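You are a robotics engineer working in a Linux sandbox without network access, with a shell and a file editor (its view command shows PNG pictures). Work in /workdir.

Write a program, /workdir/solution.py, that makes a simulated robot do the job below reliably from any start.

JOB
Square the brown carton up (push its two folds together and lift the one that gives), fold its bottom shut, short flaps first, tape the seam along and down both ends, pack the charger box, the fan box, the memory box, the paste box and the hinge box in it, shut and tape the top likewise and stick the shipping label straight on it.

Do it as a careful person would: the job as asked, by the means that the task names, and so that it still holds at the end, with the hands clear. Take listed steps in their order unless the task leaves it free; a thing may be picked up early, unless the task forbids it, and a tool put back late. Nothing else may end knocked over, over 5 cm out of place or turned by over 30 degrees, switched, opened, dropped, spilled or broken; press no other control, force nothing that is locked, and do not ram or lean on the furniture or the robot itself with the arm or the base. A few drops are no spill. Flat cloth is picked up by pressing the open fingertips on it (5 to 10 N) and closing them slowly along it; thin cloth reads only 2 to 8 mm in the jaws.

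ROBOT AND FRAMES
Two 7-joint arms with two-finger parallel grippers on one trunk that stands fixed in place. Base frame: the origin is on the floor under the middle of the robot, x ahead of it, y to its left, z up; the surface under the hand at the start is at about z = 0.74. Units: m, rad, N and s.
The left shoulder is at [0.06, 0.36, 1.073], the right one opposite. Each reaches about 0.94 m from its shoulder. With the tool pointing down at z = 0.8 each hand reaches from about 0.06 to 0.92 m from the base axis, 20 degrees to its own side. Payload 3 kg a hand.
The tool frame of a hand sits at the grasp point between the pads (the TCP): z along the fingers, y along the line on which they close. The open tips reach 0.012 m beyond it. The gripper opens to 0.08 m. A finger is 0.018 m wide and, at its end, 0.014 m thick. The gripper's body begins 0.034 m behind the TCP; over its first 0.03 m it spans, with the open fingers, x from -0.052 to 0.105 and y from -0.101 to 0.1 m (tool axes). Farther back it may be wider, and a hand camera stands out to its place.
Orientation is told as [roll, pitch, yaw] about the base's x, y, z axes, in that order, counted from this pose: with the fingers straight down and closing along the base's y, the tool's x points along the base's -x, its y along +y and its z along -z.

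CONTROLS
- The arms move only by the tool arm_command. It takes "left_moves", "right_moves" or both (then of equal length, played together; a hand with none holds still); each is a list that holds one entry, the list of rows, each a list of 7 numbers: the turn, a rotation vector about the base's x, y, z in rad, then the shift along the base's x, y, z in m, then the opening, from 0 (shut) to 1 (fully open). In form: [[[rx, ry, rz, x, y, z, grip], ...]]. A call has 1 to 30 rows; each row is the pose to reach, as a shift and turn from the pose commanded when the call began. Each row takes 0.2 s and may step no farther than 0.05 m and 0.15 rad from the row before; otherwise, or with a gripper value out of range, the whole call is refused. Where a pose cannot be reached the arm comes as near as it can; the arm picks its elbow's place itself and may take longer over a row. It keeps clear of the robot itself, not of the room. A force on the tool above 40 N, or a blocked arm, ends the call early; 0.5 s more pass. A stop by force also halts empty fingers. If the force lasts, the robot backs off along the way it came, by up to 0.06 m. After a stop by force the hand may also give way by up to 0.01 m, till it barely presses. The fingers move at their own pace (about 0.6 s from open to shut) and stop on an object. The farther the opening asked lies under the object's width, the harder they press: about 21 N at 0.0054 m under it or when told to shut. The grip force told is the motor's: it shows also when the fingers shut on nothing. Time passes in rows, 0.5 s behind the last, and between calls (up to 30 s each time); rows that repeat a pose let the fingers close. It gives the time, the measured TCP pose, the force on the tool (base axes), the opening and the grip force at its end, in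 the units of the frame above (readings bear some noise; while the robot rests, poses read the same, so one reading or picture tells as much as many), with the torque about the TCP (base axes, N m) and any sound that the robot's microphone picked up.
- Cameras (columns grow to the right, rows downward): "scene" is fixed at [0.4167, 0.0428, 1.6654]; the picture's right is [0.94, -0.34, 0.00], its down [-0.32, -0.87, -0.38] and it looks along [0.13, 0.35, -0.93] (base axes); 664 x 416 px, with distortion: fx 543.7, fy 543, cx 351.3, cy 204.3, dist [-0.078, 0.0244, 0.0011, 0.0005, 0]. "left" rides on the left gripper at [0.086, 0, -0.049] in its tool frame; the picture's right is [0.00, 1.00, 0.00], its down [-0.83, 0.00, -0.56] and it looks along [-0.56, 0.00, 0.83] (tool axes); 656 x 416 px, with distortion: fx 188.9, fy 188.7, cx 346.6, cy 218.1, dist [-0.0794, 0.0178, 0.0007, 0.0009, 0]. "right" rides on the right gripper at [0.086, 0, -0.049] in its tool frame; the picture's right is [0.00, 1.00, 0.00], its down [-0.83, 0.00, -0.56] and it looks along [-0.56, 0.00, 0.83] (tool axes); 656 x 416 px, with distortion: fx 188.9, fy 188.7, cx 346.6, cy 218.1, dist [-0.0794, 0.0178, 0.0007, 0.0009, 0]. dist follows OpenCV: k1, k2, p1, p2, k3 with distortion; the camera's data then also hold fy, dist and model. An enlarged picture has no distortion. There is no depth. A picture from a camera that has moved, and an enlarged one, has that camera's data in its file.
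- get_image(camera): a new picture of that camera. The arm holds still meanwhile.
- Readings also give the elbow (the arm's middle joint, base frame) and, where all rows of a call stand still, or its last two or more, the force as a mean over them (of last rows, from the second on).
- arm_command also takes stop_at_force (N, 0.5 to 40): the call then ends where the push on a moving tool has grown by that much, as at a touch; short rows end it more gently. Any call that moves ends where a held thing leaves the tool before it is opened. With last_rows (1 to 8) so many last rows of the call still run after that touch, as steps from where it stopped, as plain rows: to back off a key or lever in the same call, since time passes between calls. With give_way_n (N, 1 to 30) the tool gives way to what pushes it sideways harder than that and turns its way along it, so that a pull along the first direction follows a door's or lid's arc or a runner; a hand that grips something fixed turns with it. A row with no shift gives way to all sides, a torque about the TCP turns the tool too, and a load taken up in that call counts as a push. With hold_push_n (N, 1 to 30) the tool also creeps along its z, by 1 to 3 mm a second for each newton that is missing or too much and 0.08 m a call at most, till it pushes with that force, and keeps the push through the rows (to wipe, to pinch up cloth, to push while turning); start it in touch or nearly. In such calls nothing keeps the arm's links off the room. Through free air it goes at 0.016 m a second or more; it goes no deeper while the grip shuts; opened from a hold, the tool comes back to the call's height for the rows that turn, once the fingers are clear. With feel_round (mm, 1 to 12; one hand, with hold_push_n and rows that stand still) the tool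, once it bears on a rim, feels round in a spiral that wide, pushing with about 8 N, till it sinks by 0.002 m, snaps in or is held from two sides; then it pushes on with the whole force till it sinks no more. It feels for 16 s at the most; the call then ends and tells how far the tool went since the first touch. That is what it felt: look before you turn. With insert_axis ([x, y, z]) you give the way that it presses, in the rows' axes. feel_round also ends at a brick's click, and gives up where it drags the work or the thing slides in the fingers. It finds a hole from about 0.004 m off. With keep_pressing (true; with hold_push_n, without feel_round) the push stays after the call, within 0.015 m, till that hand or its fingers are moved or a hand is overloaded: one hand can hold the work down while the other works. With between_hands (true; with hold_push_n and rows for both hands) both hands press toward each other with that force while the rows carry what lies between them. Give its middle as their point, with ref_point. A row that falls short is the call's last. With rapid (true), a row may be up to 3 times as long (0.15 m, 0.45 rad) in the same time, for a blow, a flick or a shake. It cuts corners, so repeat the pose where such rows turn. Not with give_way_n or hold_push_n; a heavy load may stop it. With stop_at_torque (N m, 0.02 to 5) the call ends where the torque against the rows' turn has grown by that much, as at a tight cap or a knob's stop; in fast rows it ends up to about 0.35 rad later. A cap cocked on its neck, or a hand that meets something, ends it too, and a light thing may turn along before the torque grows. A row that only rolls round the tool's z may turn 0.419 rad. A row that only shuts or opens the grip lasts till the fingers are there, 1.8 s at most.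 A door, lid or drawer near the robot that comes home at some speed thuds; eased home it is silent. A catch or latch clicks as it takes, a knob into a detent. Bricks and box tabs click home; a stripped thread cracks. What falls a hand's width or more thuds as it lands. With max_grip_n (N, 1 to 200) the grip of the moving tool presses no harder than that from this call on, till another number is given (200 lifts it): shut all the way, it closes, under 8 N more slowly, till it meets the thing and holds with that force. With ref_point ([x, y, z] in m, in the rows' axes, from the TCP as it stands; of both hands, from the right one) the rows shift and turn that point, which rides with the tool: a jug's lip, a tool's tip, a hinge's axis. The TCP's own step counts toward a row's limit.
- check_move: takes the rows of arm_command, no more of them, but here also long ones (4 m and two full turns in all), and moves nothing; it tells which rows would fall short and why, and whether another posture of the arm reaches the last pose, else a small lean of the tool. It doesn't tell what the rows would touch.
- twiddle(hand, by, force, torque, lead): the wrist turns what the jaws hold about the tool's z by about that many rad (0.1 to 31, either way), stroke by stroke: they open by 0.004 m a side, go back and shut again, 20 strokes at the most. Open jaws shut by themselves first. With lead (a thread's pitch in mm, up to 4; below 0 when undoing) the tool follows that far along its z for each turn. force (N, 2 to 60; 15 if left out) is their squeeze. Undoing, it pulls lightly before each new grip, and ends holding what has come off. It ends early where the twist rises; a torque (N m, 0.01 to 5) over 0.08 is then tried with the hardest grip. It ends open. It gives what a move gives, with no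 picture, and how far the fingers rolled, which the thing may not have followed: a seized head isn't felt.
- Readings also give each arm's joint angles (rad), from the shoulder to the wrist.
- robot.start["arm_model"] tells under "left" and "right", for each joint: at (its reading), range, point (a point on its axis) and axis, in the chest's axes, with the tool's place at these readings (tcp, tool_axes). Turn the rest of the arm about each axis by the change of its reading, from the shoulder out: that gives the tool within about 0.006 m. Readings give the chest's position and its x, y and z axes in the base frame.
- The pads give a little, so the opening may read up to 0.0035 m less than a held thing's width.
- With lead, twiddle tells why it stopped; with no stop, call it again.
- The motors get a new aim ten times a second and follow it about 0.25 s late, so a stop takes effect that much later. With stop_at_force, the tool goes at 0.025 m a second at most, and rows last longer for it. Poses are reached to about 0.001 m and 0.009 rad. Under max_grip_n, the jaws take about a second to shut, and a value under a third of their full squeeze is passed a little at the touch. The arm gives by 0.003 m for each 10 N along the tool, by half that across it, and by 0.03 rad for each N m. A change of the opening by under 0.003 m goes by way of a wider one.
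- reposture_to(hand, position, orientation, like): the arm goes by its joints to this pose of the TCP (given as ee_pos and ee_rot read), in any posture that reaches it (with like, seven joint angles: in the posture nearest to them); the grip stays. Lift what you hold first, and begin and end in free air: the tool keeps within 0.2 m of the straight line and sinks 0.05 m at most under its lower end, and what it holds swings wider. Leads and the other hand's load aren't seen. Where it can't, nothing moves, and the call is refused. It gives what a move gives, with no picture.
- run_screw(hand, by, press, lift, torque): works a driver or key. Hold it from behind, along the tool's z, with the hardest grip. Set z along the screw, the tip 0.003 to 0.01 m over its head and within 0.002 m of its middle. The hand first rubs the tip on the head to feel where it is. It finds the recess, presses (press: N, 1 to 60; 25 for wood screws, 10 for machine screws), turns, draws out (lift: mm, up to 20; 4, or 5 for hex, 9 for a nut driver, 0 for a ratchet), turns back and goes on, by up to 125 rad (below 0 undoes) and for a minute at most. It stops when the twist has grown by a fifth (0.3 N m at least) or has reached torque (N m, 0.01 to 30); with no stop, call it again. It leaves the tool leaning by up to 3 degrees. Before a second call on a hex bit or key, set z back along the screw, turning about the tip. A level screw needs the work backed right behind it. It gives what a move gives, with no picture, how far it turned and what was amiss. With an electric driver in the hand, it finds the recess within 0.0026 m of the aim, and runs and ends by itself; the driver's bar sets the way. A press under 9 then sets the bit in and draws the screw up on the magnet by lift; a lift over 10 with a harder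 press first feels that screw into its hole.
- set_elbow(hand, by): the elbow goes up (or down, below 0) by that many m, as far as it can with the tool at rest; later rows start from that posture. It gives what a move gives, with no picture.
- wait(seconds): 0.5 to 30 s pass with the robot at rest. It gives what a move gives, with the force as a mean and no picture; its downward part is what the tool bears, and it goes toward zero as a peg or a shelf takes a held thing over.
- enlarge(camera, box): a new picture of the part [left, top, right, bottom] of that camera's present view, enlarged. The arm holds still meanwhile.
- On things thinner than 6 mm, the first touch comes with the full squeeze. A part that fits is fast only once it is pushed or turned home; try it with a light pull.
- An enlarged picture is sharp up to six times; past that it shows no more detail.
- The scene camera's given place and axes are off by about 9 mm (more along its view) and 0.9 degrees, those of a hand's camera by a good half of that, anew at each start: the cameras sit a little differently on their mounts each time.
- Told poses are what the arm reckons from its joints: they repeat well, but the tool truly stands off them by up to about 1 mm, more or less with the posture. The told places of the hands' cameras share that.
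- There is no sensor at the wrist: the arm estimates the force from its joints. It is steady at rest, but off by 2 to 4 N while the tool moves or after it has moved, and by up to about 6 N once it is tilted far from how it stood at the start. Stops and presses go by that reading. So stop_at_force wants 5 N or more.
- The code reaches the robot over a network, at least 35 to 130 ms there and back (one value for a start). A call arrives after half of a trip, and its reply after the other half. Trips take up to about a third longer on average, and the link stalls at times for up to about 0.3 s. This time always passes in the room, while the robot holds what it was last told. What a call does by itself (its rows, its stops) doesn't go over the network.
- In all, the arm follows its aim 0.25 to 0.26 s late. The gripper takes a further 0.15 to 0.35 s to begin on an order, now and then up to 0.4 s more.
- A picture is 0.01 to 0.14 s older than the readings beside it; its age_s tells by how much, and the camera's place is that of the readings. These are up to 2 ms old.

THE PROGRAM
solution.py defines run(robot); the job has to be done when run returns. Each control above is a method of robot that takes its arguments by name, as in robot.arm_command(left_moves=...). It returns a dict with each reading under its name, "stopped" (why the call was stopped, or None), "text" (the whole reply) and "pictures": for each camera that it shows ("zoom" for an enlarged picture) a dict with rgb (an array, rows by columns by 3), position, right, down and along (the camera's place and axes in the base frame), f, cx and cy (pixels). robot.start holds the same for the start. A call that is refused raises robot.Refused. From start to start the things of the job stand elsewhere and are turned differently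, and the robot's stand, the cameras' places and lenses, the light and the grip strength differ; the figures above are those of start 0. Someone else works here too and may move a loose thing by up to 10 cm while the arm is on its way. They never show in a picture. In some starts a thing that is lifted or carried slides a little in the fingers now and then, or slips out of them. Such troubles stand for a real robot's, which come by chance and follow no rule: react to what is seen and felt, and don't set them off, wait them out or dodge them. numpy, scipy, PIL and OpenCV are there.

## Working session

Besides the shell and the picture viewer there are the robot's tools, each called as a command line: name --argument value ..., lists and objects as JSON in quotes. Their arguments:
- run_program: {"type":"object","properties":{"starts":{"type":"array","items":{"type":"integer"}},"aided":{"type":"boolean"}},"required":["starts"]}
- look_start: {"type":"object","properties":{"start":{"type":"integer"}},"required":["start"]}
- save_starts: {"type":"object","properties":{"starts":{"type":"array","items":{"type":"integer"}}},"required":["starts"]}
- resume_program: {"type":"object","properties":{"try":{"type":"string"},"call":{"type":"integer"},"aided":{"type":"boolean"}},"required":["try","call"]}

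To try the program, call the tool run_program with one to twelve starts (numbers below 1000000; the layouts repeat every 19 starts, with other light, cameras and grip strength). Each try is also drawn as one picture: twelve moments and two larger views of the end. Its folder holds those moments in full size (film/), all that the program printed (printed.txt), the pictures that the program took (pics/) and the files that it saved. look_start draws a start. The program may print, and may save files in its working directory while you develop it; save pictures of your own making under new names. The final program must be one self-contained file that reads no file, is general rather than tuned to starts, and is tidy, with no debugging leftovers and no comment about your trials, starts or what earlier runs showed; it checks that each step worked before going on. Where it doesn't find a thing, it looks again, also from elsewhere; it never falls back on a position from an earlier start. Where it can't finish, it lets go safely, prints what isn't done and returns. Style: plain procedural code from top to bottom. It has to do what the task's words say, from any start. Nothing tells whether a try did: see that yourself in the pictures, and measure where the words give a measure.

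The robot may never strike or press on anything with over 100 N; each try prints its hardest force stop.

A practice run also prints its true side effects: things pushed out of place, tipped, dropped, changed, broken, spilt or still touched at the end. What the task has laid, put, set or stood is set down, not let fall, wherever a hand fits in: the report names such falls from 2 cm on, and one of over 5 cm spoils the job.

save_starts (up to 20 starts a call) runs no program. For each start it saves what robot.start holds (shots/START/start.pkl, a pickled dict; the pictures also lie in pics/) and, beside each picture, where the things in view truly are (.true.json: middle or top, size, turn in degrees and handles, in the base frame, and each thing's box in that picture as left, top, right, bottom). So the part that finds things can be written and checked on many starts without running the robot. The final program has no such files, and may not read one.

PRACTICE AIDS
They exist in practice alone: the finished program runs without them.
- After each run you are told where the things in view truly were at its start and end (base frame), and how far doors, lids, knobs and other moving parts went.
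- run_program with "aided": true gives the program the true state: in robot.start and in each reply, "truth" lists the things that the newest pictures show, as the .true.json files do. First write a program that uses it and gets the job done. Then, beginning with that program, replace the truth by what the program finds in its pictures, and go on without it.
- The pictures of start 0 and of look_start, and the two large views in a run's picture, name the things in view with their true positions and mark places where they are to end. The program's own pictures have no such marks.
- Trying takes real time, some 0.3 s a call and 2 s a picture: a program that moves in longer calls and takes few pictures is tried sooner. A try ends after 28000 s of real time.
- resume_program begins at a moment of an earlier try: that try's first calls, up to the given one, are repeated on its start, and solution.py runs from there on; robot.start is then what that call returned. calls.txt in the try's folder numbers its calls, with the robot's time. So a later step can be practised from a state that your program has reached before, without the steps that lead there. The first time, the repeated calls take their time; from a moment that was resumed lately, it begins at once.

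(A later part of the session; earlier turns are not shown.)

View /workdir/v/scenes0.png

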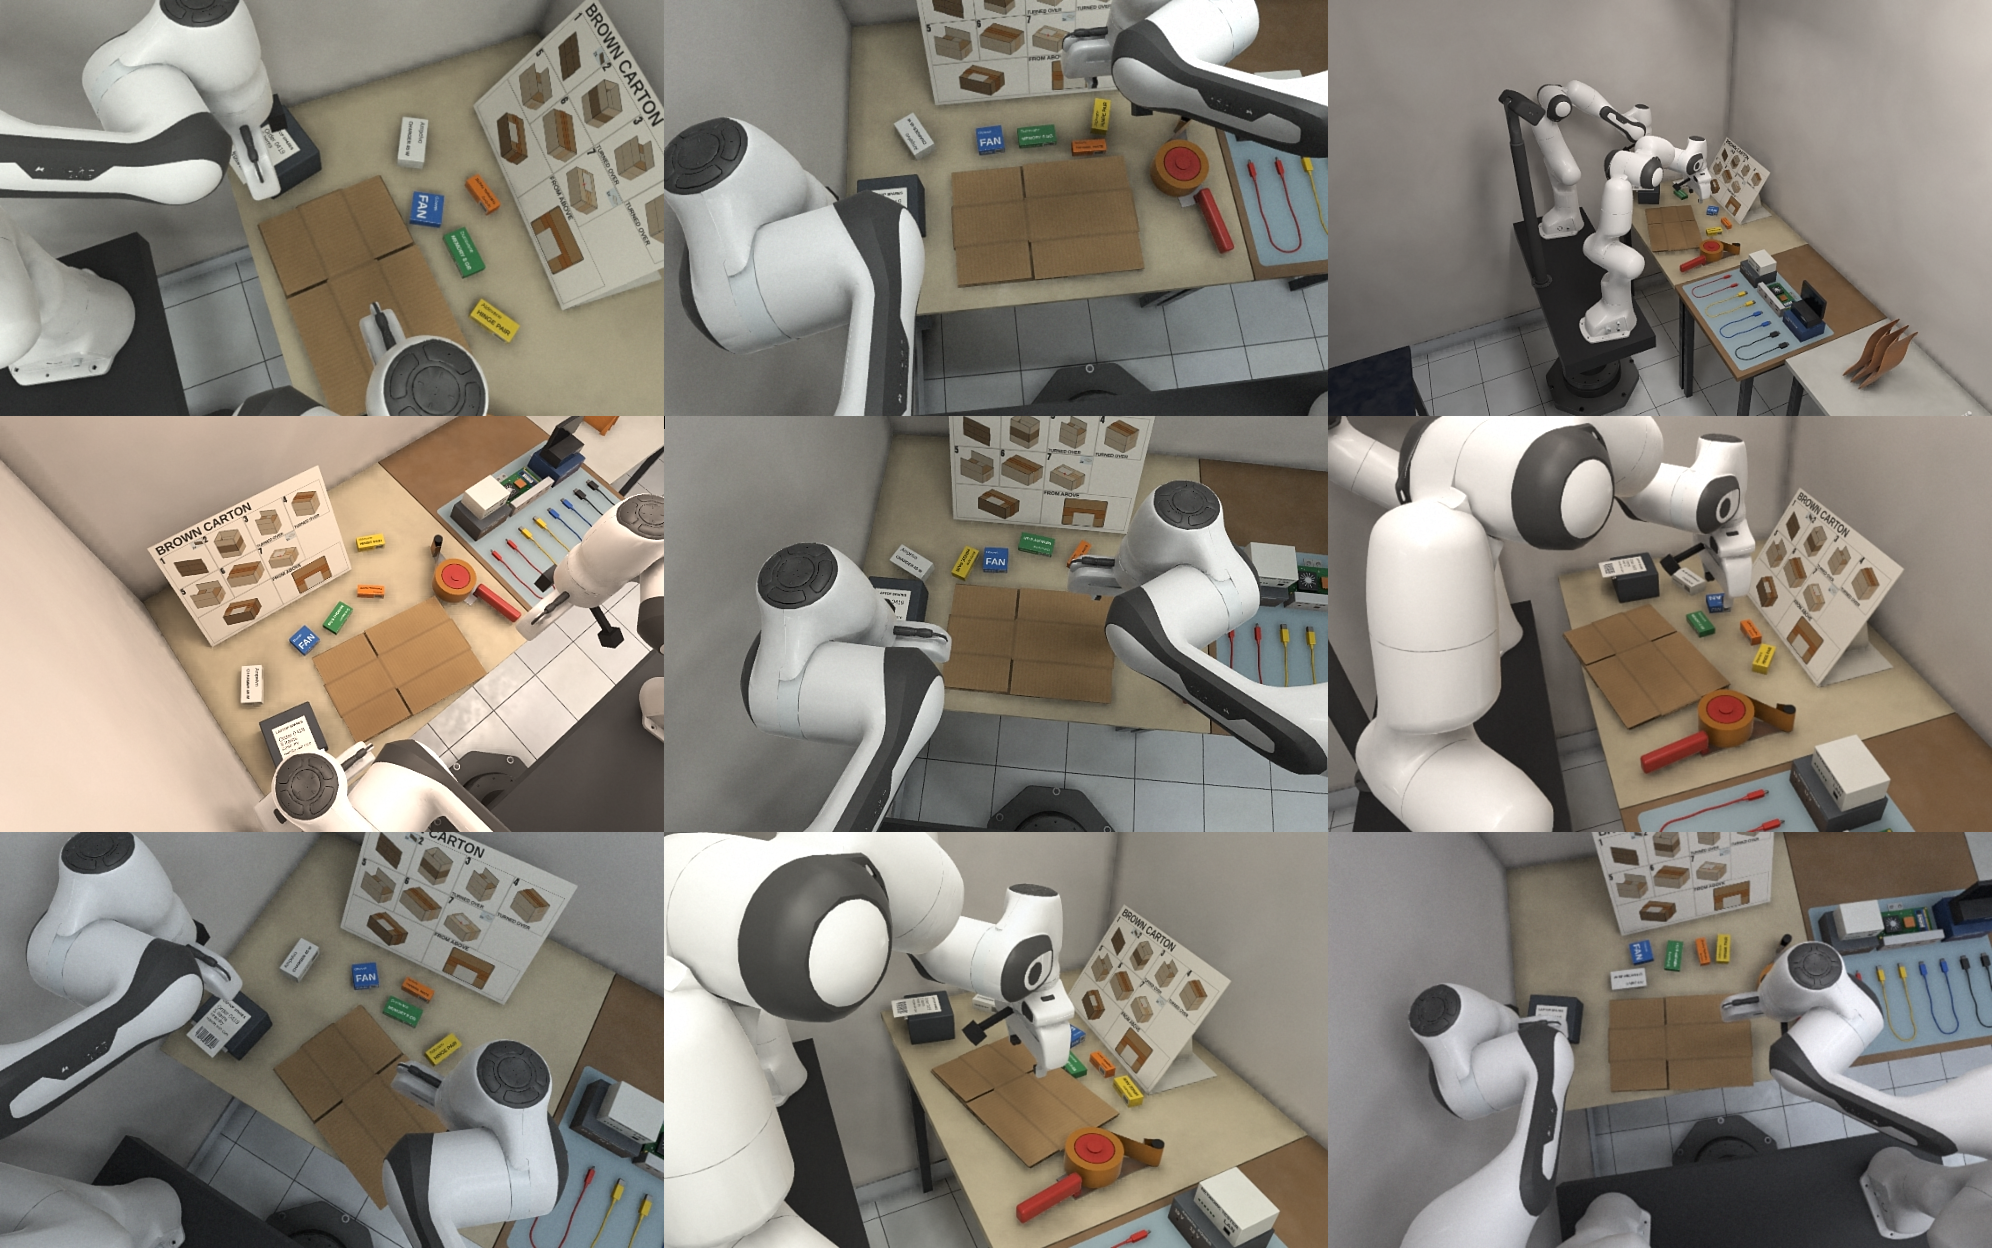

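```bash
cd /workdir; python3 -c "import mujoco; print(mujoco.__version__)"; python3 -c "
import json,pickle
for s in range(19):
    d=pickle.load(open(f'shots/{s}/start.pkl','rb'))
    T={}
    for c in ['scene','left','right']:
        for t in json.load(open(f'shots/{s}/pics/000_{c}.true.json'))['things']: T[t['name']]=t
    print(s,*[ (n[:12],T[n].get('centre',T[n].get('top'))[:2],T[n].get('yaw')) for n in ['brown carton inside','label feeder','red tape gun','carton leaflet'] if n in T])
    if s==0: names=set()
    names|=set(T)
print(names)
"
```

```text
3.10.0
0 ('brown carton', [0.461, 0.328], -86.0) ('label feeder', [0.446, 0.537], -75.0) ('red tape gun', [0.552, -0.061], 10.0)
1 ('brown carton', [0.473, 0.215], -90.0) ('label feeder', [0.549, 0.44], -90.0) ('red tape gun', [0.552, -0.161], 10.0) ('carton leafl', [0.897, 0.14], -90.0)
2 ('brown carton', [0.498, 0.205], -106.0) ('label feeder', [0.51, 0.425], -115.0) ('red tape gun', [0.552, -0.161], 10.0)
3 ('brown carton', [0.519, 0.195], -99.0) ('label feeder', [0.552, 0.419], -103.0) ('red tape gun', [0.602, -0.161], 10.0)
4 ('brown carton', [0.523, 0.215], -90.0) ('label feeder', [0.599, 0.44], -90.0) ('red tape gun', [0.602, -0.161], 10.0)
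5 ('brown carton', [0.326, 0.224], -77.0) ('label feeder', [0.437, 0.454], -92.0) ('red tape gun', [0.452, -0.111], 10.0)
6 ('brown carton', [0.476, 0.176], -111.0) ('label feeder', [0.475, 0.428], -99.0) ('red tape gun', [0.552, -0.161], 10.0)
7 ('brown carton', [0.497, 0.164], -77.0) ('label feeder', [0.442, 0.415], -100.0) ('red tape gun', [0.552, -0.161], 10.0)
8 ('brown carton', [0.448, 0.208], -96.0) ('label feeder', [0.576, 0.436], -103.0) ('red tape gun', [0.552, -0.161], 10.0)
9 ('brown carton', [0.484, 0.294], -102.0) ('label feeder', [0.566, 0.491], -96.0) ('red tape gun', [0.552, -0.111], 10.0)
10 ('brown carton', [0.432, 0.193], -75.0) ('label feeder', [0.464, 0.449], -86.0) ('red tape gun', [0.552, -0.161], 10.0)
11 ('brown carton', [0.481, 0.251], -94.0) ('red tape gun', [0.602, -0.111], 10.0)
12 ('brown carton', [0.39, 0.243], -92.0) ('label feeder', [0.452, 0.461], -84.0) ('red tape gun', [0.502, -0.111], 10.0)
13 ('brown carton', [0.44, 0.149], -69.0) ('label feeder', [0.506, 0.458], -92.0) ('red tape gun', [0.552, -0.161], 10.0)
14 ('brown carton', [0.473, 0.265], -90.0) ('label feeder', [0.549, 0.49], -90.0) ('red tape gun', [0.552, -0.111], 10.0)
15 ('brown carton', [0.479, 0.162], -112.0) ('label feeder', [0.556, 0.409], -84.0) ('red tape gun', [0.552, -0.161], 10.0)
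16 ('brown carton', [0.423, 0.265], -90.0) ('label feeder', [0.499, 0.49], -90.0) ('red tape gun', [0.502, -0.111], 10.0)
17 ('brown carton', [0.587, 0.218], -87.0) ('label feeder', [0.622, 0.428], -90.0) ('red tape gun', [0.652, -0.161], 10.0)
18 ('brown carton', [0.437, 0.174], -90.0) ('label feeder', [0.534, 0.451], -88.0) ('red tape gun', [0.552, -0.161], 10.0)
{'red tape gun', 'brown carton left top flap', 'brown carton front top flap', 'brown carton', 'carton leaflet', 'brown carton right bottom flap', 'brown carton back top flap', 'brown carton front bottom flap', 'brown carton left bottom flap', 'brown carton right wall', 'label feeder', 'fan box', 'charger box', 'hinge box', 'brown carton left wall', 'shipping label', 'brown carton back bottom flap', 'memory box', 'brown carton back wall', 'brown carton inside', 'brown carton right top flap', 'paste box'}
```

View /workdir/v/scenes1.png

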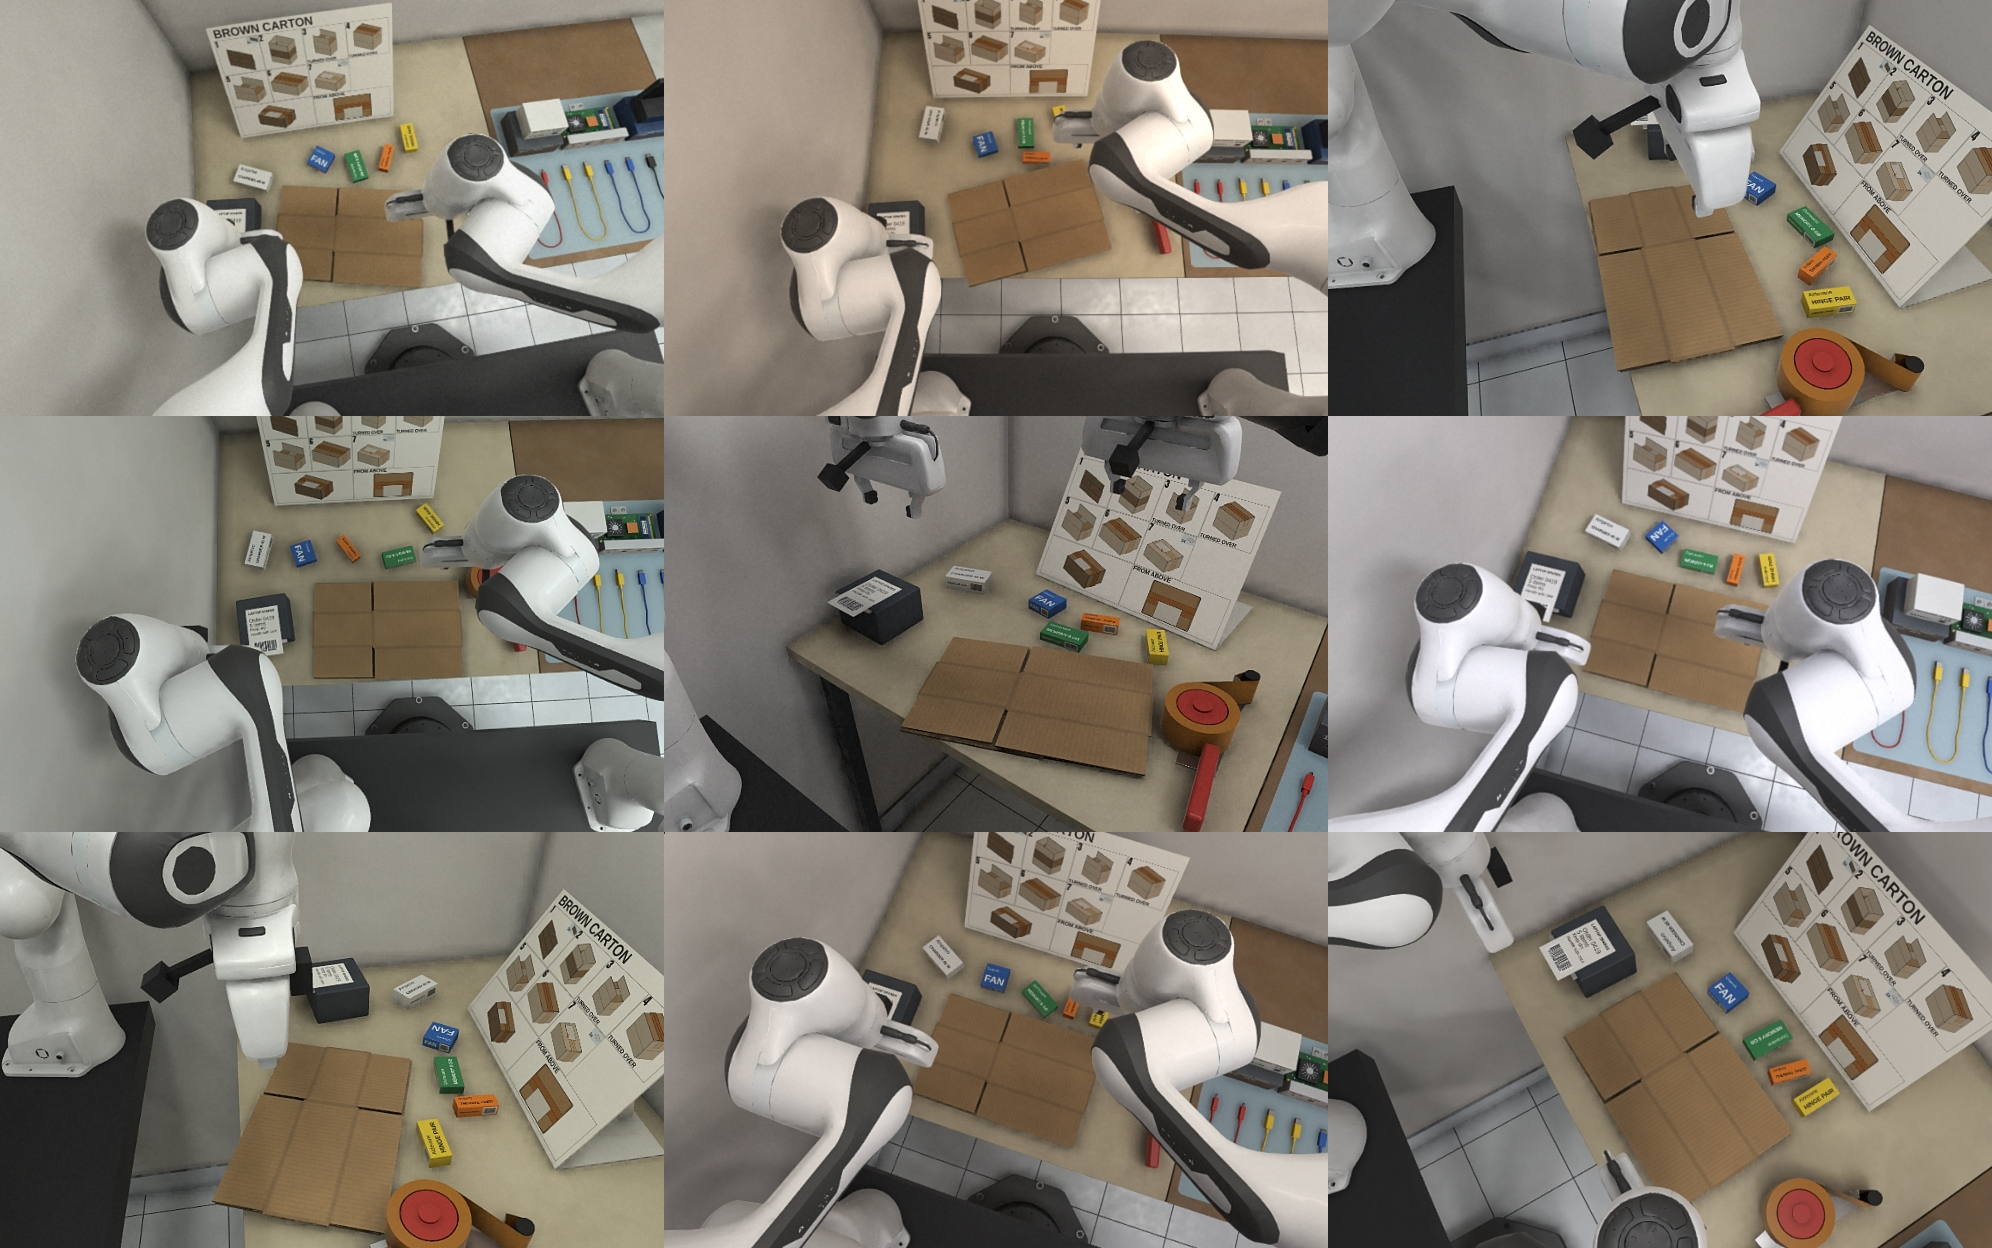

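```bash
cd /workdir; mkdir -p dev; cat > dev/lib0.py <<'EOF'
import numpy as np, cv2, pickle, json
from scipy.spatial.transform import Rotation as Rot
R0 = np.diag([-1., 1., -1.])
def rv(v): return Rot.from_rotvec(np.asarray(v, float)).as_matrix()
def Rx(d): return rv([np.radians(d), 0, 0])
def Ry(d): return rv([0, np.radians(d), 0])
def Rz(d): return rv([0, 0, np.radians(d)])
def unit(v):
    v = np.asarray(v, float); return v / np.linalg.norm(v)
def frame(z, y):
    z = unit(z); y = np.asarray(y, float); y = unit(y - z * (y @ z))
    return np.column_stack([np.cross(y, z), y, z])
S = {}
def take(r):
    S['r'] = r
    for h in ('left', 'right'):
        if h + '_ee_pos' in r:
            S[h] = (np.array(r[h + '_ee_pos']), Rot.from_euler('xyz', r[h + '_ee_rot']).as_matrix() @ R0)
    return r
def init(robot):
    S['robot'] = robot; take(robot.start)
    for h in ('left', 'right'):
        S['g' + h] = min(1, robot.start[h + '_opening'] / 0.08)
def go(left=None, right=None, step=0.045, **kw):
    T = {h: t for h, t in (('left', left), ('right', right)) if t is not None}
    n = 1
    D = {}
    for h, t in T.items():
        p, R = S[h]
        d = np.array(t[0]) - p; w = Rot.from_matrix(t[1] @ R.T).as_rotvec()
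        if len(t) > 2: S['g' + h] = t[2]
        D[h] = (d, w); n = max(n, int(np.ceil(max(np.linalg.norm(d) / step, np.linalg.norm(w) / 0.14))))
    a = {h + '_moves': [[[*(w * i / n), *(d * i / n), S['g' + h]] for i in range(1, n + 1)]] for h, (d, w) in D.items()}
    r = take(S['robot'].arm_command(**a, **kw))
    for h, t in T.items():
        print(h, 'err', np.round(S[h][0] - t[0], 4), 'F', r[h + '_force'], 'q', r.get(h + '_joint angles'), r['stopped'])
    return r
def camlook(pos, at, right):
    """tool pose putting the camera at pos looking at at"""
    al = unit(np.array(at) - np.array(pos)); rt = np.array(right, float); rt = unit(rt - al * (rt @ al)); dn = np.cross(al, rt)
    C = np.column_stack([rt, dn, al]); Ct = np.column_stack([[0, 1, 0], [-.8276, 0, -.5613], [-.5613, 0, .8276]])
    R = C @ Ct.T
    return (np.array(pos) - R @ np.array([0.086, 0, -0.049]), R)
EOF
cat dev/lib0.py > solution.py; cat >> solution.py <<'EOF'
def run(robot):
    init(robot)
    print(robot.start.keys()); print(robot.start['truth'])
    r = go(left=([0.45,0.45,1.1],R0), right=camlook([0.6,0.14,1.08],[0.897,0.14,0.873],[0,1,0]))
    print(r['text']); print(r.keys()); print(r.get('truth'))
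    r = robot.get_image(camera='right'); print(r['text']); print(r.keys())
    for b in ([220,130,480,300],[230,130,350,220],[340,130,460,220],[230,200,350,290],[340,200,460,290]):
        r = robot.enlarge(camera='right', box=b)
    print(r['text'], {k:(v if k!='rgb' else v.shape) for k,v in r['pictures']['zoom'].items()})
    go(right=camlook([0.56,-0.16,1.0],[0.565,-0.16,0.74],[0,1,0]), left=camlook([0.36,0.44,0.93],[0.52,0.44,0.8],[0,1,0]))
    robot.get_image(camera='right'); robot.enlarge(camera='right', box=[246,80,446,350])
    robot.get_image(camera='left'); robot.enlarge(camera='left', box=[246,130,446,300])
    robot.get_image(camera='scene')
    print(robot.check_move(right_moves=[[[0,0,0,0.8,0,0,1]]]))
EOF
```

```text
(no output)
```

run_program --starts '[1]' --aided true

```text
start 1: the program ran to its end; ended at 6 s after 14 calls; force stops 0; side effects: none; picture: runs/002_start1/film.png
truly, at the start (base frame, m): charger box middle [0.722, 0.395, 0.755], turned 28.0 degrees; brown carton inside top [0.473, 0.215, 0.818], turned -90.0 degrees; fan box middle [0.698, 0.235, 0.751], turned -88.0 degrees; memory box middle [0.698, 0.135, 0.749], turned -89.0 degrees; paste box middle [0.659, 0.029, 0.752], turned -92.0 degrees; hinge box middle [0.731, -0.008, 0.752], turned -15.0 degrees; shipping label middle [0.523, 0.44, 0.815], turned -90.0 degrees; brown carton back top flap middle [0.597, 0.065, 0.751], turned to 0.0 degrees (shut 90.0, open 0.0); brown carton back wall middle [0.513, 0.065, 0.751], turned to 178.0 degrees (shut 90.0, open 0.0); red tape gun middle [0.552, -0.161, 0.769], turned 10.0 degrees; carton leaflet middle [0.897, 0.14, 0.873], turned -90.0 degrees; brown carton front top flap middle [0.597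, 0.215, 0.742], turned to 0.0 degrees (shut 90.0, open 0.0); label feeder middle [0.549, 0.44, 0.777], turned -90.0 degrees; brown carton back bottom flap middle [0.429, 0.065, 0.751], turned to 0.0 degrees (shut 90.0, open 0.0); brown carton left top flap middle [0.593, 0.25, 0.748], turned to 0.0 degrees (shut 90.0, open 0.0); brown carton left wall middle [0.513, 0.25, 0.748], turned to 2.0 degrees (shut 90.0, open 0.0)
truly, at the end (base frame, m): brown carton middle [0.513, 0.215, 0.742], turned -90.0 degrees; charger box middle [0.722, 0.395, 0.755], turned 28.0 degrees; brown carton inside top [0.473, 0.215, 0.818], turned -90.0 degrees; fan box middle [0.698, 0.235, 0.751], turned -88.0 degrees; memory box middle [0.698, 0.135, 0.749], turned -89.0 degrees; paste box middle [0.659, 0.029, 0.752], turned -92.0 degrees; hinge box middle [0.731, -0.008, 0.752], turned -15.0 degrees; shipping label middle [0.523, 0.44, 0.815], turned -90.0 degrees; red tape gun middle [0.552, -0.161, 0.769], turned 10.0 degrees; label feeder middle [0.549, 0.44, 0.777], turned -90.0 degrees; red plug middle [0.578, -0.311, 0.745], turned -90.0 degrees; brown carton left bottom flap middle [0.433, 0.25, 0.748], turned to 0.0 degrees (shut 90.0, open 0.0); brown carton right top flap middle [0.593, 0.03, 0.744], turned to -0.0 degrees (shut 90.0, open 0.0); brown carton left wall middle [0.513, 0.25, 0.748], turned to 2.0 degrees (shut 90.0, open 0.0); brown carton right wall middle [0.513, 0.03, 0.744], turned to 2.0 degrees (shut 90.0, open 0.0); red plug middle [0.578, -0.373, 0.745], turned -90.0 degrees
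truly, parts that move: brown carton back top flap turns from 90 (shut) to 0 (open) degrees: 0 at the start, 0 to 0 on the way, 0 at the end; brown carton back wall turns from 90 (shut) to 0 (open) degrees: 178 at the start, 178 to 178 on the way, 178 at the end; brown carton front top flap turns from 90 (shut) to 0 (open) degrees: 0 at the start, 0 to 0 on the way, 0 at the end; brown carton back bottom flap turns from 90 (shut) to 0 (open) degrees: 0 at the start, 0 to 0 on the way, 0 at the end; brown carton left top flap turns from 90 (shut) to 0 (open) degrees: 0 at the start, 0 to 0 on the way, 0 at the end; brown carton left wall turns from 90 (shut) to 0 (open) degrees: 2 at the start, 2 to 2 on the way, 2 at the end; brown carton left bottom flap turns from 90 (shut) to 0 (open) degrees: 0 at the start, 0 to 0 on the way, 0 at the end; brown carton front bottom flap turns from 90 (shut) to 0 (open) degrees: 0 at the start, 0 to 0 on the way, 0 at the end
 'centre': [0.513, 0.215, 0.742], 'size': [0.22, 0.091, 0.004], 'yaw': -90.0, 'tilt': 0, 'foot_top_z': [0.74, 0.743]}, {'name': 'charger box', 'centre': [0.722, 0.395, 0.755], 'size': [0.09, 0.048, 0.03], 'yaw': 28.0, 'tilt': 0, 'foot_top_z': [0.74, 0.77]}, {'name': 'brown carton inside', 'top': [0.473, 0.215, 0.818], 'size': [0.208, 0.138], 'yaw': -90.0}, {'name': 'fan box', 'centre': [0.698, 0.235, 0.751], 'size': [0.055, 0.055, 0.022], 'yaw': -88.0, 'tilt': 0, 'foot_top_z': [0.74, 0.762]}, {'name': 'memory box', 'centre': [0.698, 0.135, 0.749], 'size': [0.08, 0.042, 0.018], 'yaw': -89.0, 'tilt': 0, 'foot_top_z': [0.74, 0.758]}, {'name': 'paste box', 'centre': [0.659, 0.029, 0.752], 'size': [0.07, 0.026, 0.024], 'yaw': -92.0, 'tilt': 0, 'foot_top_z': [0.74, 0.764]}, {'name': 'hinge box', 'centre': [0.731, -0.008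, 0.752], 'size': [0.075, 0.034, 0.024], 'yaw': -15.0, 'tilt': 0, 'foot_top_z': [0.74, 0.764]}, {'name': 'shipping label', 'centre': [0.523, 0.44, 0.815], 'size': [0.076, 0.114, 0.0], 'yaw': -90.0, 'tilt': 0, 'foot_top_z': [0.814, 0.816]}, {'name': 'red tape gun', 'centre': [0.552, -0.161, 0.769], 'size': [0.307, 0.125, 0.058], 'yaw': 10.0, 'tilt': 0, 'foot_top_z': [0.74, 0.798], 'handles': [[0.463, -0.194, 0.769]]}, {'name': 'label feeder', 'centre': [0.549, 0.44, 0.777], 'size': [0.12, 0.118, 0.075], 'yaw': -90.0, 'tilt': 0, 'foot_top_z': [0.74, 0.815]}, {'name': 'red plug', 'centre': [0.578, -0.311, 0.745], 'size': [0.011, 0.011, 0.05], 'yaw': -90.0, 'tilt': 90, 'foot_top_z': [0.74, 0.751]}, {'name': 'brown carton left bottom flap', 'centre': [0.433, 0.25, 0.748], 'handles': [[0.403, 0.226, 0.749]], 'moves': 'turns', 'axis': [0.0, -1.0, 0.03], 'pivot': [0.471, 0.25, 0.748], 'now': 0.0, 'shut_open': [90.0, 0.0]}, {'name': 'brown carton right top flap', 'centre': [0.593, 0.03, 0.744], 'handles': [[0.623, 0.03, 0.744]], 'moves': 'turns', 'axis': [0.0, -1.0, 0.03], 'pivot': [0.555, 0.03, 0.744], 'now': -0.0, 'shut_open': [90.0, 0.0]}, {'name': 'brown carton left wall', 'centre': [0.513, 0.25, 0.748], 'moves': 'turns', 'axis': [-1.0, 0.0, 0.0], 'pivot': [0.513, 0.175, 0.749], 'now': 2.0, 'shut_open': [90.0, 0.0]}, {'name': 'brown carton right wall', 'centre': [0.513, 0.03, 0.744], 'moves': 'turns', 'axis': [-1.0, 0.0, 0.0], 'pivot': [0.513, 0.105, 0.743], 'now': 2.0, 'shut_open': [90.0, 0.0]}, {'name': 'red plug', 'centre': [0.578, -0.373, 0.745], 'size': [0.011, 0.011, 0.05], 'yaw': -90.0, 'tilt': 90, 'foot_top_z': [0.74, 0.751]}], 'pictures': {}}
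```

```bash
cd /workdir; ls -R runs | head -60; cut -c1-600 runs/002_start1/printed.txt; cat runs/002_start1/calls.txt | cut -c1-300
```

```text
runs:
002_start1

runs/002_start1:
calls.txt
film
film.png
pics
printed.txt
solution.py

runs/002_start1/film:
00_0s.png
01_0s.png
02_5s.png
03_5s.png
04_5s.png
05_5s.png
06_6s.png
07_6s.png
08_6s.png
09_6s.png
10_6s.png
11_6s.png

runs/002_start1/pics:
000_left.json
000_left.png
000_right.json
000_right.png
000_scene.json
000_scene.png
002_right.json
002_right.png
003_zoom.json
003_zoom.png
004_zoom.json
004_zoom.png
005_zoom.json
005_zoom.png
006_zoom.json
006_zoom.png
007_zoom.json
007_zoom.png
010_right.json
010_right.png
011_zoom.json
011_zoom.png
012_left.json
012_left.png
013_zoom.json
013_zoom.png
014_scene.json
014_scene.png
dict_keys(['stopped', 'text', 'time_s', 'left_ee_pos', 'left_ee_rot', 'left_force', 'left_ft_torque', 'left_opening', 'left_grasp_force', 'left_joint angles', 'left_elbow', 'right_ee_pos', 'right_ee_rot', 'right_force', 'right_ft_torque', 'right_opening', 'right_grasp_force', 'right_joint angles', 'right_elbow', 'chest position', 'chest axes', 'truth', 'pictures', 'arm_model'])
[{'name': 'charger box', 'centre': [0.722, 0.395, 0.755], 'size': [0.09, 0.048, 0.03], 'yaw': 28.0, 'tilt': 0, 'foot_top_z': [0.74, 0.77]}, {'name': 'brown carton inside', 'top': [0.473, 0.215, 0.818], 'size': [0.208, 0.138], 'yaw': -90.0}, {'name': 'fan box', 'centre': [0.698, 0.235, 0.751], 'size': [0.055, 0.055, 0.022], 'yaw': -88.0, 'tilt': 0, 'foot_top_z': [0.74, 0.762]}, {'name': 'memory box', 'centre': [0.698, 0.135, 0.749], 'size': [0.08, 0.042, 0.018], 'yaw': -89.0, 'tilt': 0, 'foot_top_z': [0.74, 0.758]}, {'name': 'paste box', 'centre': [0.659, 0.029, 0.752], 'size': [0.07, 0.026, 0.
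left err [-0.0004 -0.0004  0.0002] F [-0.7, 2.1, -2.3] q [-0.213, -0.476, -0.01, 2.477, -0.007, 1.141, -0.22] None
right err [-0.0007 -0.0001  0.0002] F [-1.1, -1.9, -1.9] q [0.712, 0.754, -0.002, 1.054, -0.269, 1.068, 0.812] None
time_s: 1.4
left_ee_pos: [0.4496, 0.4496, 1.1002]
left_ee_rot: [0.002, 0.0, 0.0]
left_force: [-0.7, 2.1, -2.3]
left_ft_torque: [-0.25, -0.2, -0.12]
left_opening: 0.08
left_grasp_force: 0.0
left_joint angles: [-0.213, -0.476, -0.01, 2.477, -0.007, 1.141, -0.22]
left_elbow: [-0.0098, 0.3459, 1.392]
right_ee_pos: [0.6971, 0.1399, 1.0652]
right_ee_rot: [0.0, -0.365, -0.002]
right_force: [-1.1, -1.9, -1.9]
right_ft_torque: [0.06, -0.15, -0.08]
right_opening: 0.08
right_grasp_force: 0.1
right_joint angles: [0.712, 0.754, -0.002, 1.054, -0.269, 1.068, 0.812]
right_elbow: [0.2689, -0.1791, 1.2471]
left joints allow a turn about the tool's z of: [4.363, -3.316]
right joints allow a turn about the tool's z of: [1.396, -4.538]
chest position: [-0.0002, -0.0001, 1.0729]
chest axes: [[1.0, 0.0, 0.0001], [0.0, 1.0, 0.0002], [-0.0001, -0.0002, 1.0]]
dict_keys(['stopped', 'text', 'time_s', 'left_ee_pos', 'left_ee_rot', 'left_force', 'left_ft_torque', 'left_opening', 'left_grasp_force', 'left_joint angles', 'left_elbow', 'right_ee_pos', 'right_ee_rot', 'right_force', 'right_ft_torque', 'right_opening', 'right_grasp_force', 'right_joint angles', 'right_elbow', "left joints allow a turn about the tool's z of", "right joints allow a turn about the tool's z of", 'chest position', 'chest axes', 'truth', 'pictures'])
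[{'name': 'charger box', 'centre': [0.722, 0.395, 0.755], 'size': [0.09, 0.048, 0.03], 'yaw': 28.0, 'tilt': 0, 'foot_top_z': [0.74, 0.77]}, {'name': 'brown carton inside', 'top': [0.473, 0.215, 0.818], 'size': [0.208, 0.138], 'yaw': -90.0}, {'name': 'fan box', 'centre': [0.698, 0.235, 0.751], 'size': [0.055, 0.055, 0.022], 'yaw': -88.0, 'tilt': 0, 'foot_top_z': [0.74, 0.762]}, {'name': 'memory box', 'centre': [0.698, 0.135, 0.749], 'size': [0.08, 0.042, 0.018], 'yaw': -89.0, 'tilt': 0, 'foot_top_z': [0.74, 0.758]}, {'name': 'paste box', 'centre': [0.659, 0.029, 0.752], 'size': [0.07, 0.026, 0.
taken
dict_keys(['stopped', 'text', 'taken', 'truth', 'pictures'])
4.48 times; it has an f, cx and cy of its own {'position': array([0.5983, 0.1408, 1.0795]), 'right': array([-7.0e-04,  1.0e+00, -1.5e-03]), 'down': array([0.5704, 0.0015, 0.8214]), 'along': array([ 8.214e-01, -3.000e-04, -5.704e-01]), 'f': 846.6, 'cx': 79.5, 'cy': 83.7, 'age_s': 0.032, 'rgb': (418, 656, 3)}
left err [-0.0004  0.001  -0.0005] F [-1.2, 0.9, -1.3] q [-0.04, -0.166, -0.138, 2.88, 0.243, 0.141, -0.414] None
right err [0.0005 0.0006 0.0001] F [0.1, 1.2, 1.4] q [0.234, 0.62, 0.079, 1.557, 0.119, 1.517, 0.267] None
{'stopped': None, 'text': 'right hand would fall short: row 1 (row 1: the arm is stretched; short by 0.693 m and 0.0 rad; no clear posture reaches the last pose from here)', 'right hand would fall short': 'row 1 (row 1: the arm is stretched; short by 0.693 m and 0.0 rad; no clear posture reaches the last pose from here)', 'truth': [{'name': 'brown carton', 'centre': [0.513, 0.215, 0.742], 'size': [0.22, 0.091, 0.004], 'yaw': -90.0, 'tilt': 0, 'foot_top_z': [0.74, 0.743]}, {'name': 'charger box', 'centre': [0.722, 0.395, 0.755], 'size': [0.09, 0.048, 0.03], 'yaw': 28.0, 'tilt': 0, 'foot_top_z':
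1 1.4 s arm_command
2 1.5 s get_image
3 1.6 s enlarge
4 1.8 s enlarge
5 1.9 s enlarge
6 2.0 s enlarge
7 2.1 s enlarge
8 5.0 s arm_command
9 5.1 s get_image
10 5.2 s enlarge
11 5.3 s get_image
12 5.4 s enlarge
13 5.5 s get_image
14 5.7 s check_move
```

View /workdir/runs/002_start1/film.png

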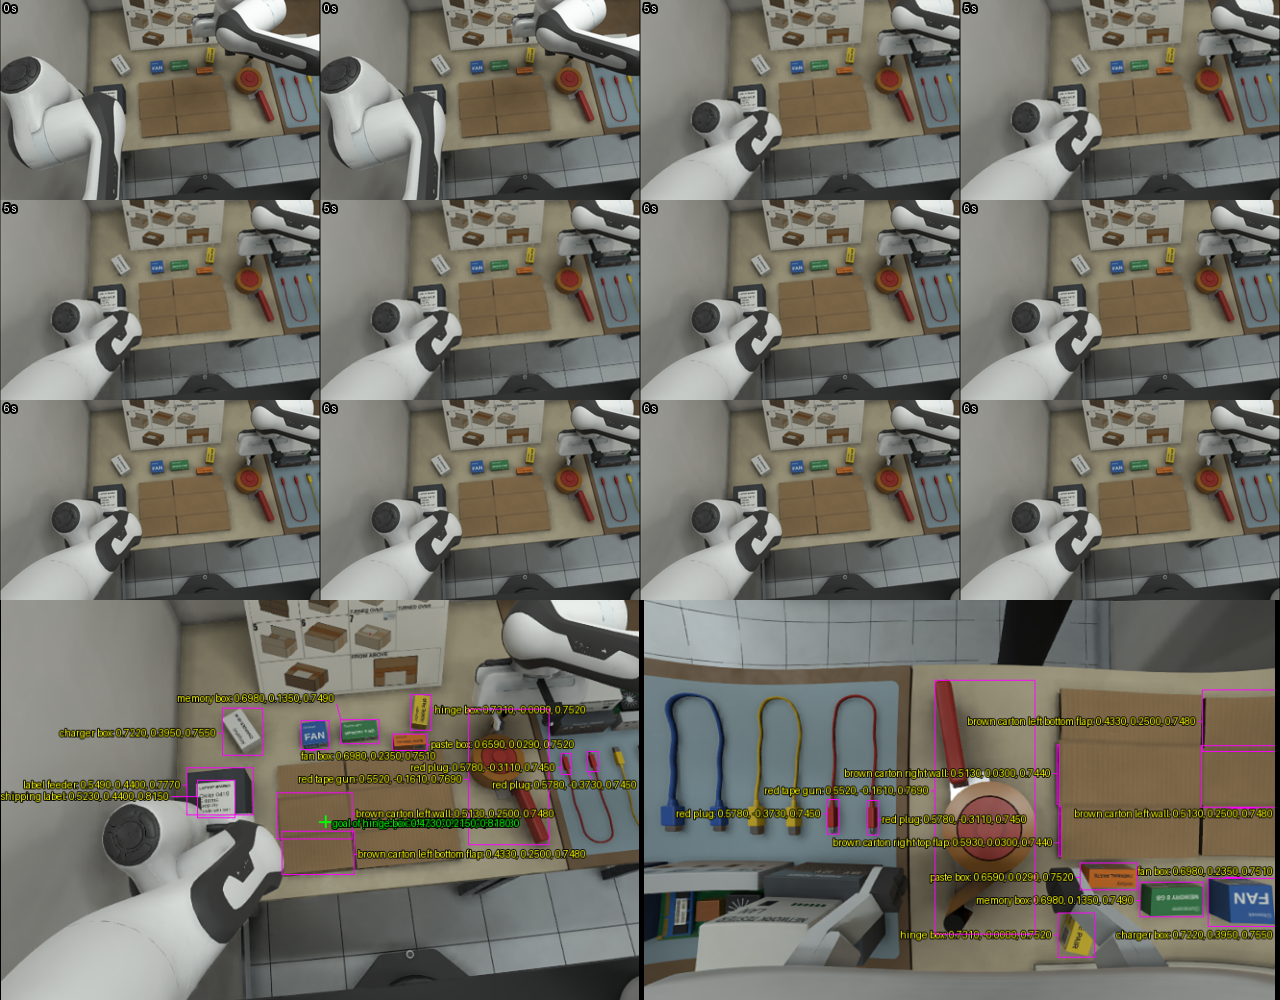

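```bash
cd /workdir; cat > dev/mont.py <<'EOF'
import sys,cv2,numpy as np,glob,os
# usage: mont.py out cols scale files...  (hand pictures are turned upright with suffix :r)
out,cols,sc=sys.argv[1],int(sys.argv[2]),float(sys.argv[3])
ims=[]
for f in sys.argv[4:]:
    r=f.endswith(':r'); f=f[:-2] if r else f
    for g in sorted(glob.glob(f)):
        i=cv2.imread(g)
        if r: i=i[::-1,::-1]
        W,H=int(664*sc),int(416*sc); k=min(W/i.shape[1],H/i.shape[0])
        i=cv2.resize(i,None,fx=k,fy=k,interpolation=cv2.INTER_AREA if k<1 else cv2.INTER_CUBIC)
        c=np.zeros((H,W,3),np.uint8); c[:i.shape[0],:i.shape[1]]=i[:H,:W]
        cv2.putText(c,os.path.basename(g)[:-4],(3,14),0,0.5,(0,0,0),3);cv2.putText(c,os.path.basename(g)[:-4],(3,14),0,0.5,(0,255,255),1)
        ims.append(c)
while len(ims)%cols: ims.append(ims[0]*0)
cv2.imwrite(out,np.vstack([np.hstack(ims[k:k+cols]) for k in range(0,len(ims),cols)]))
EOF
python3 dev/mont.py v/a.png 3 1 'runs/002_start1/pics/00[2-7]*.png:r'; python3 dev/mont.py v/b.png 2 1.4 'runs/002_start1/pics/01[0-3]*.png:r'
```

```text
(no output)
```

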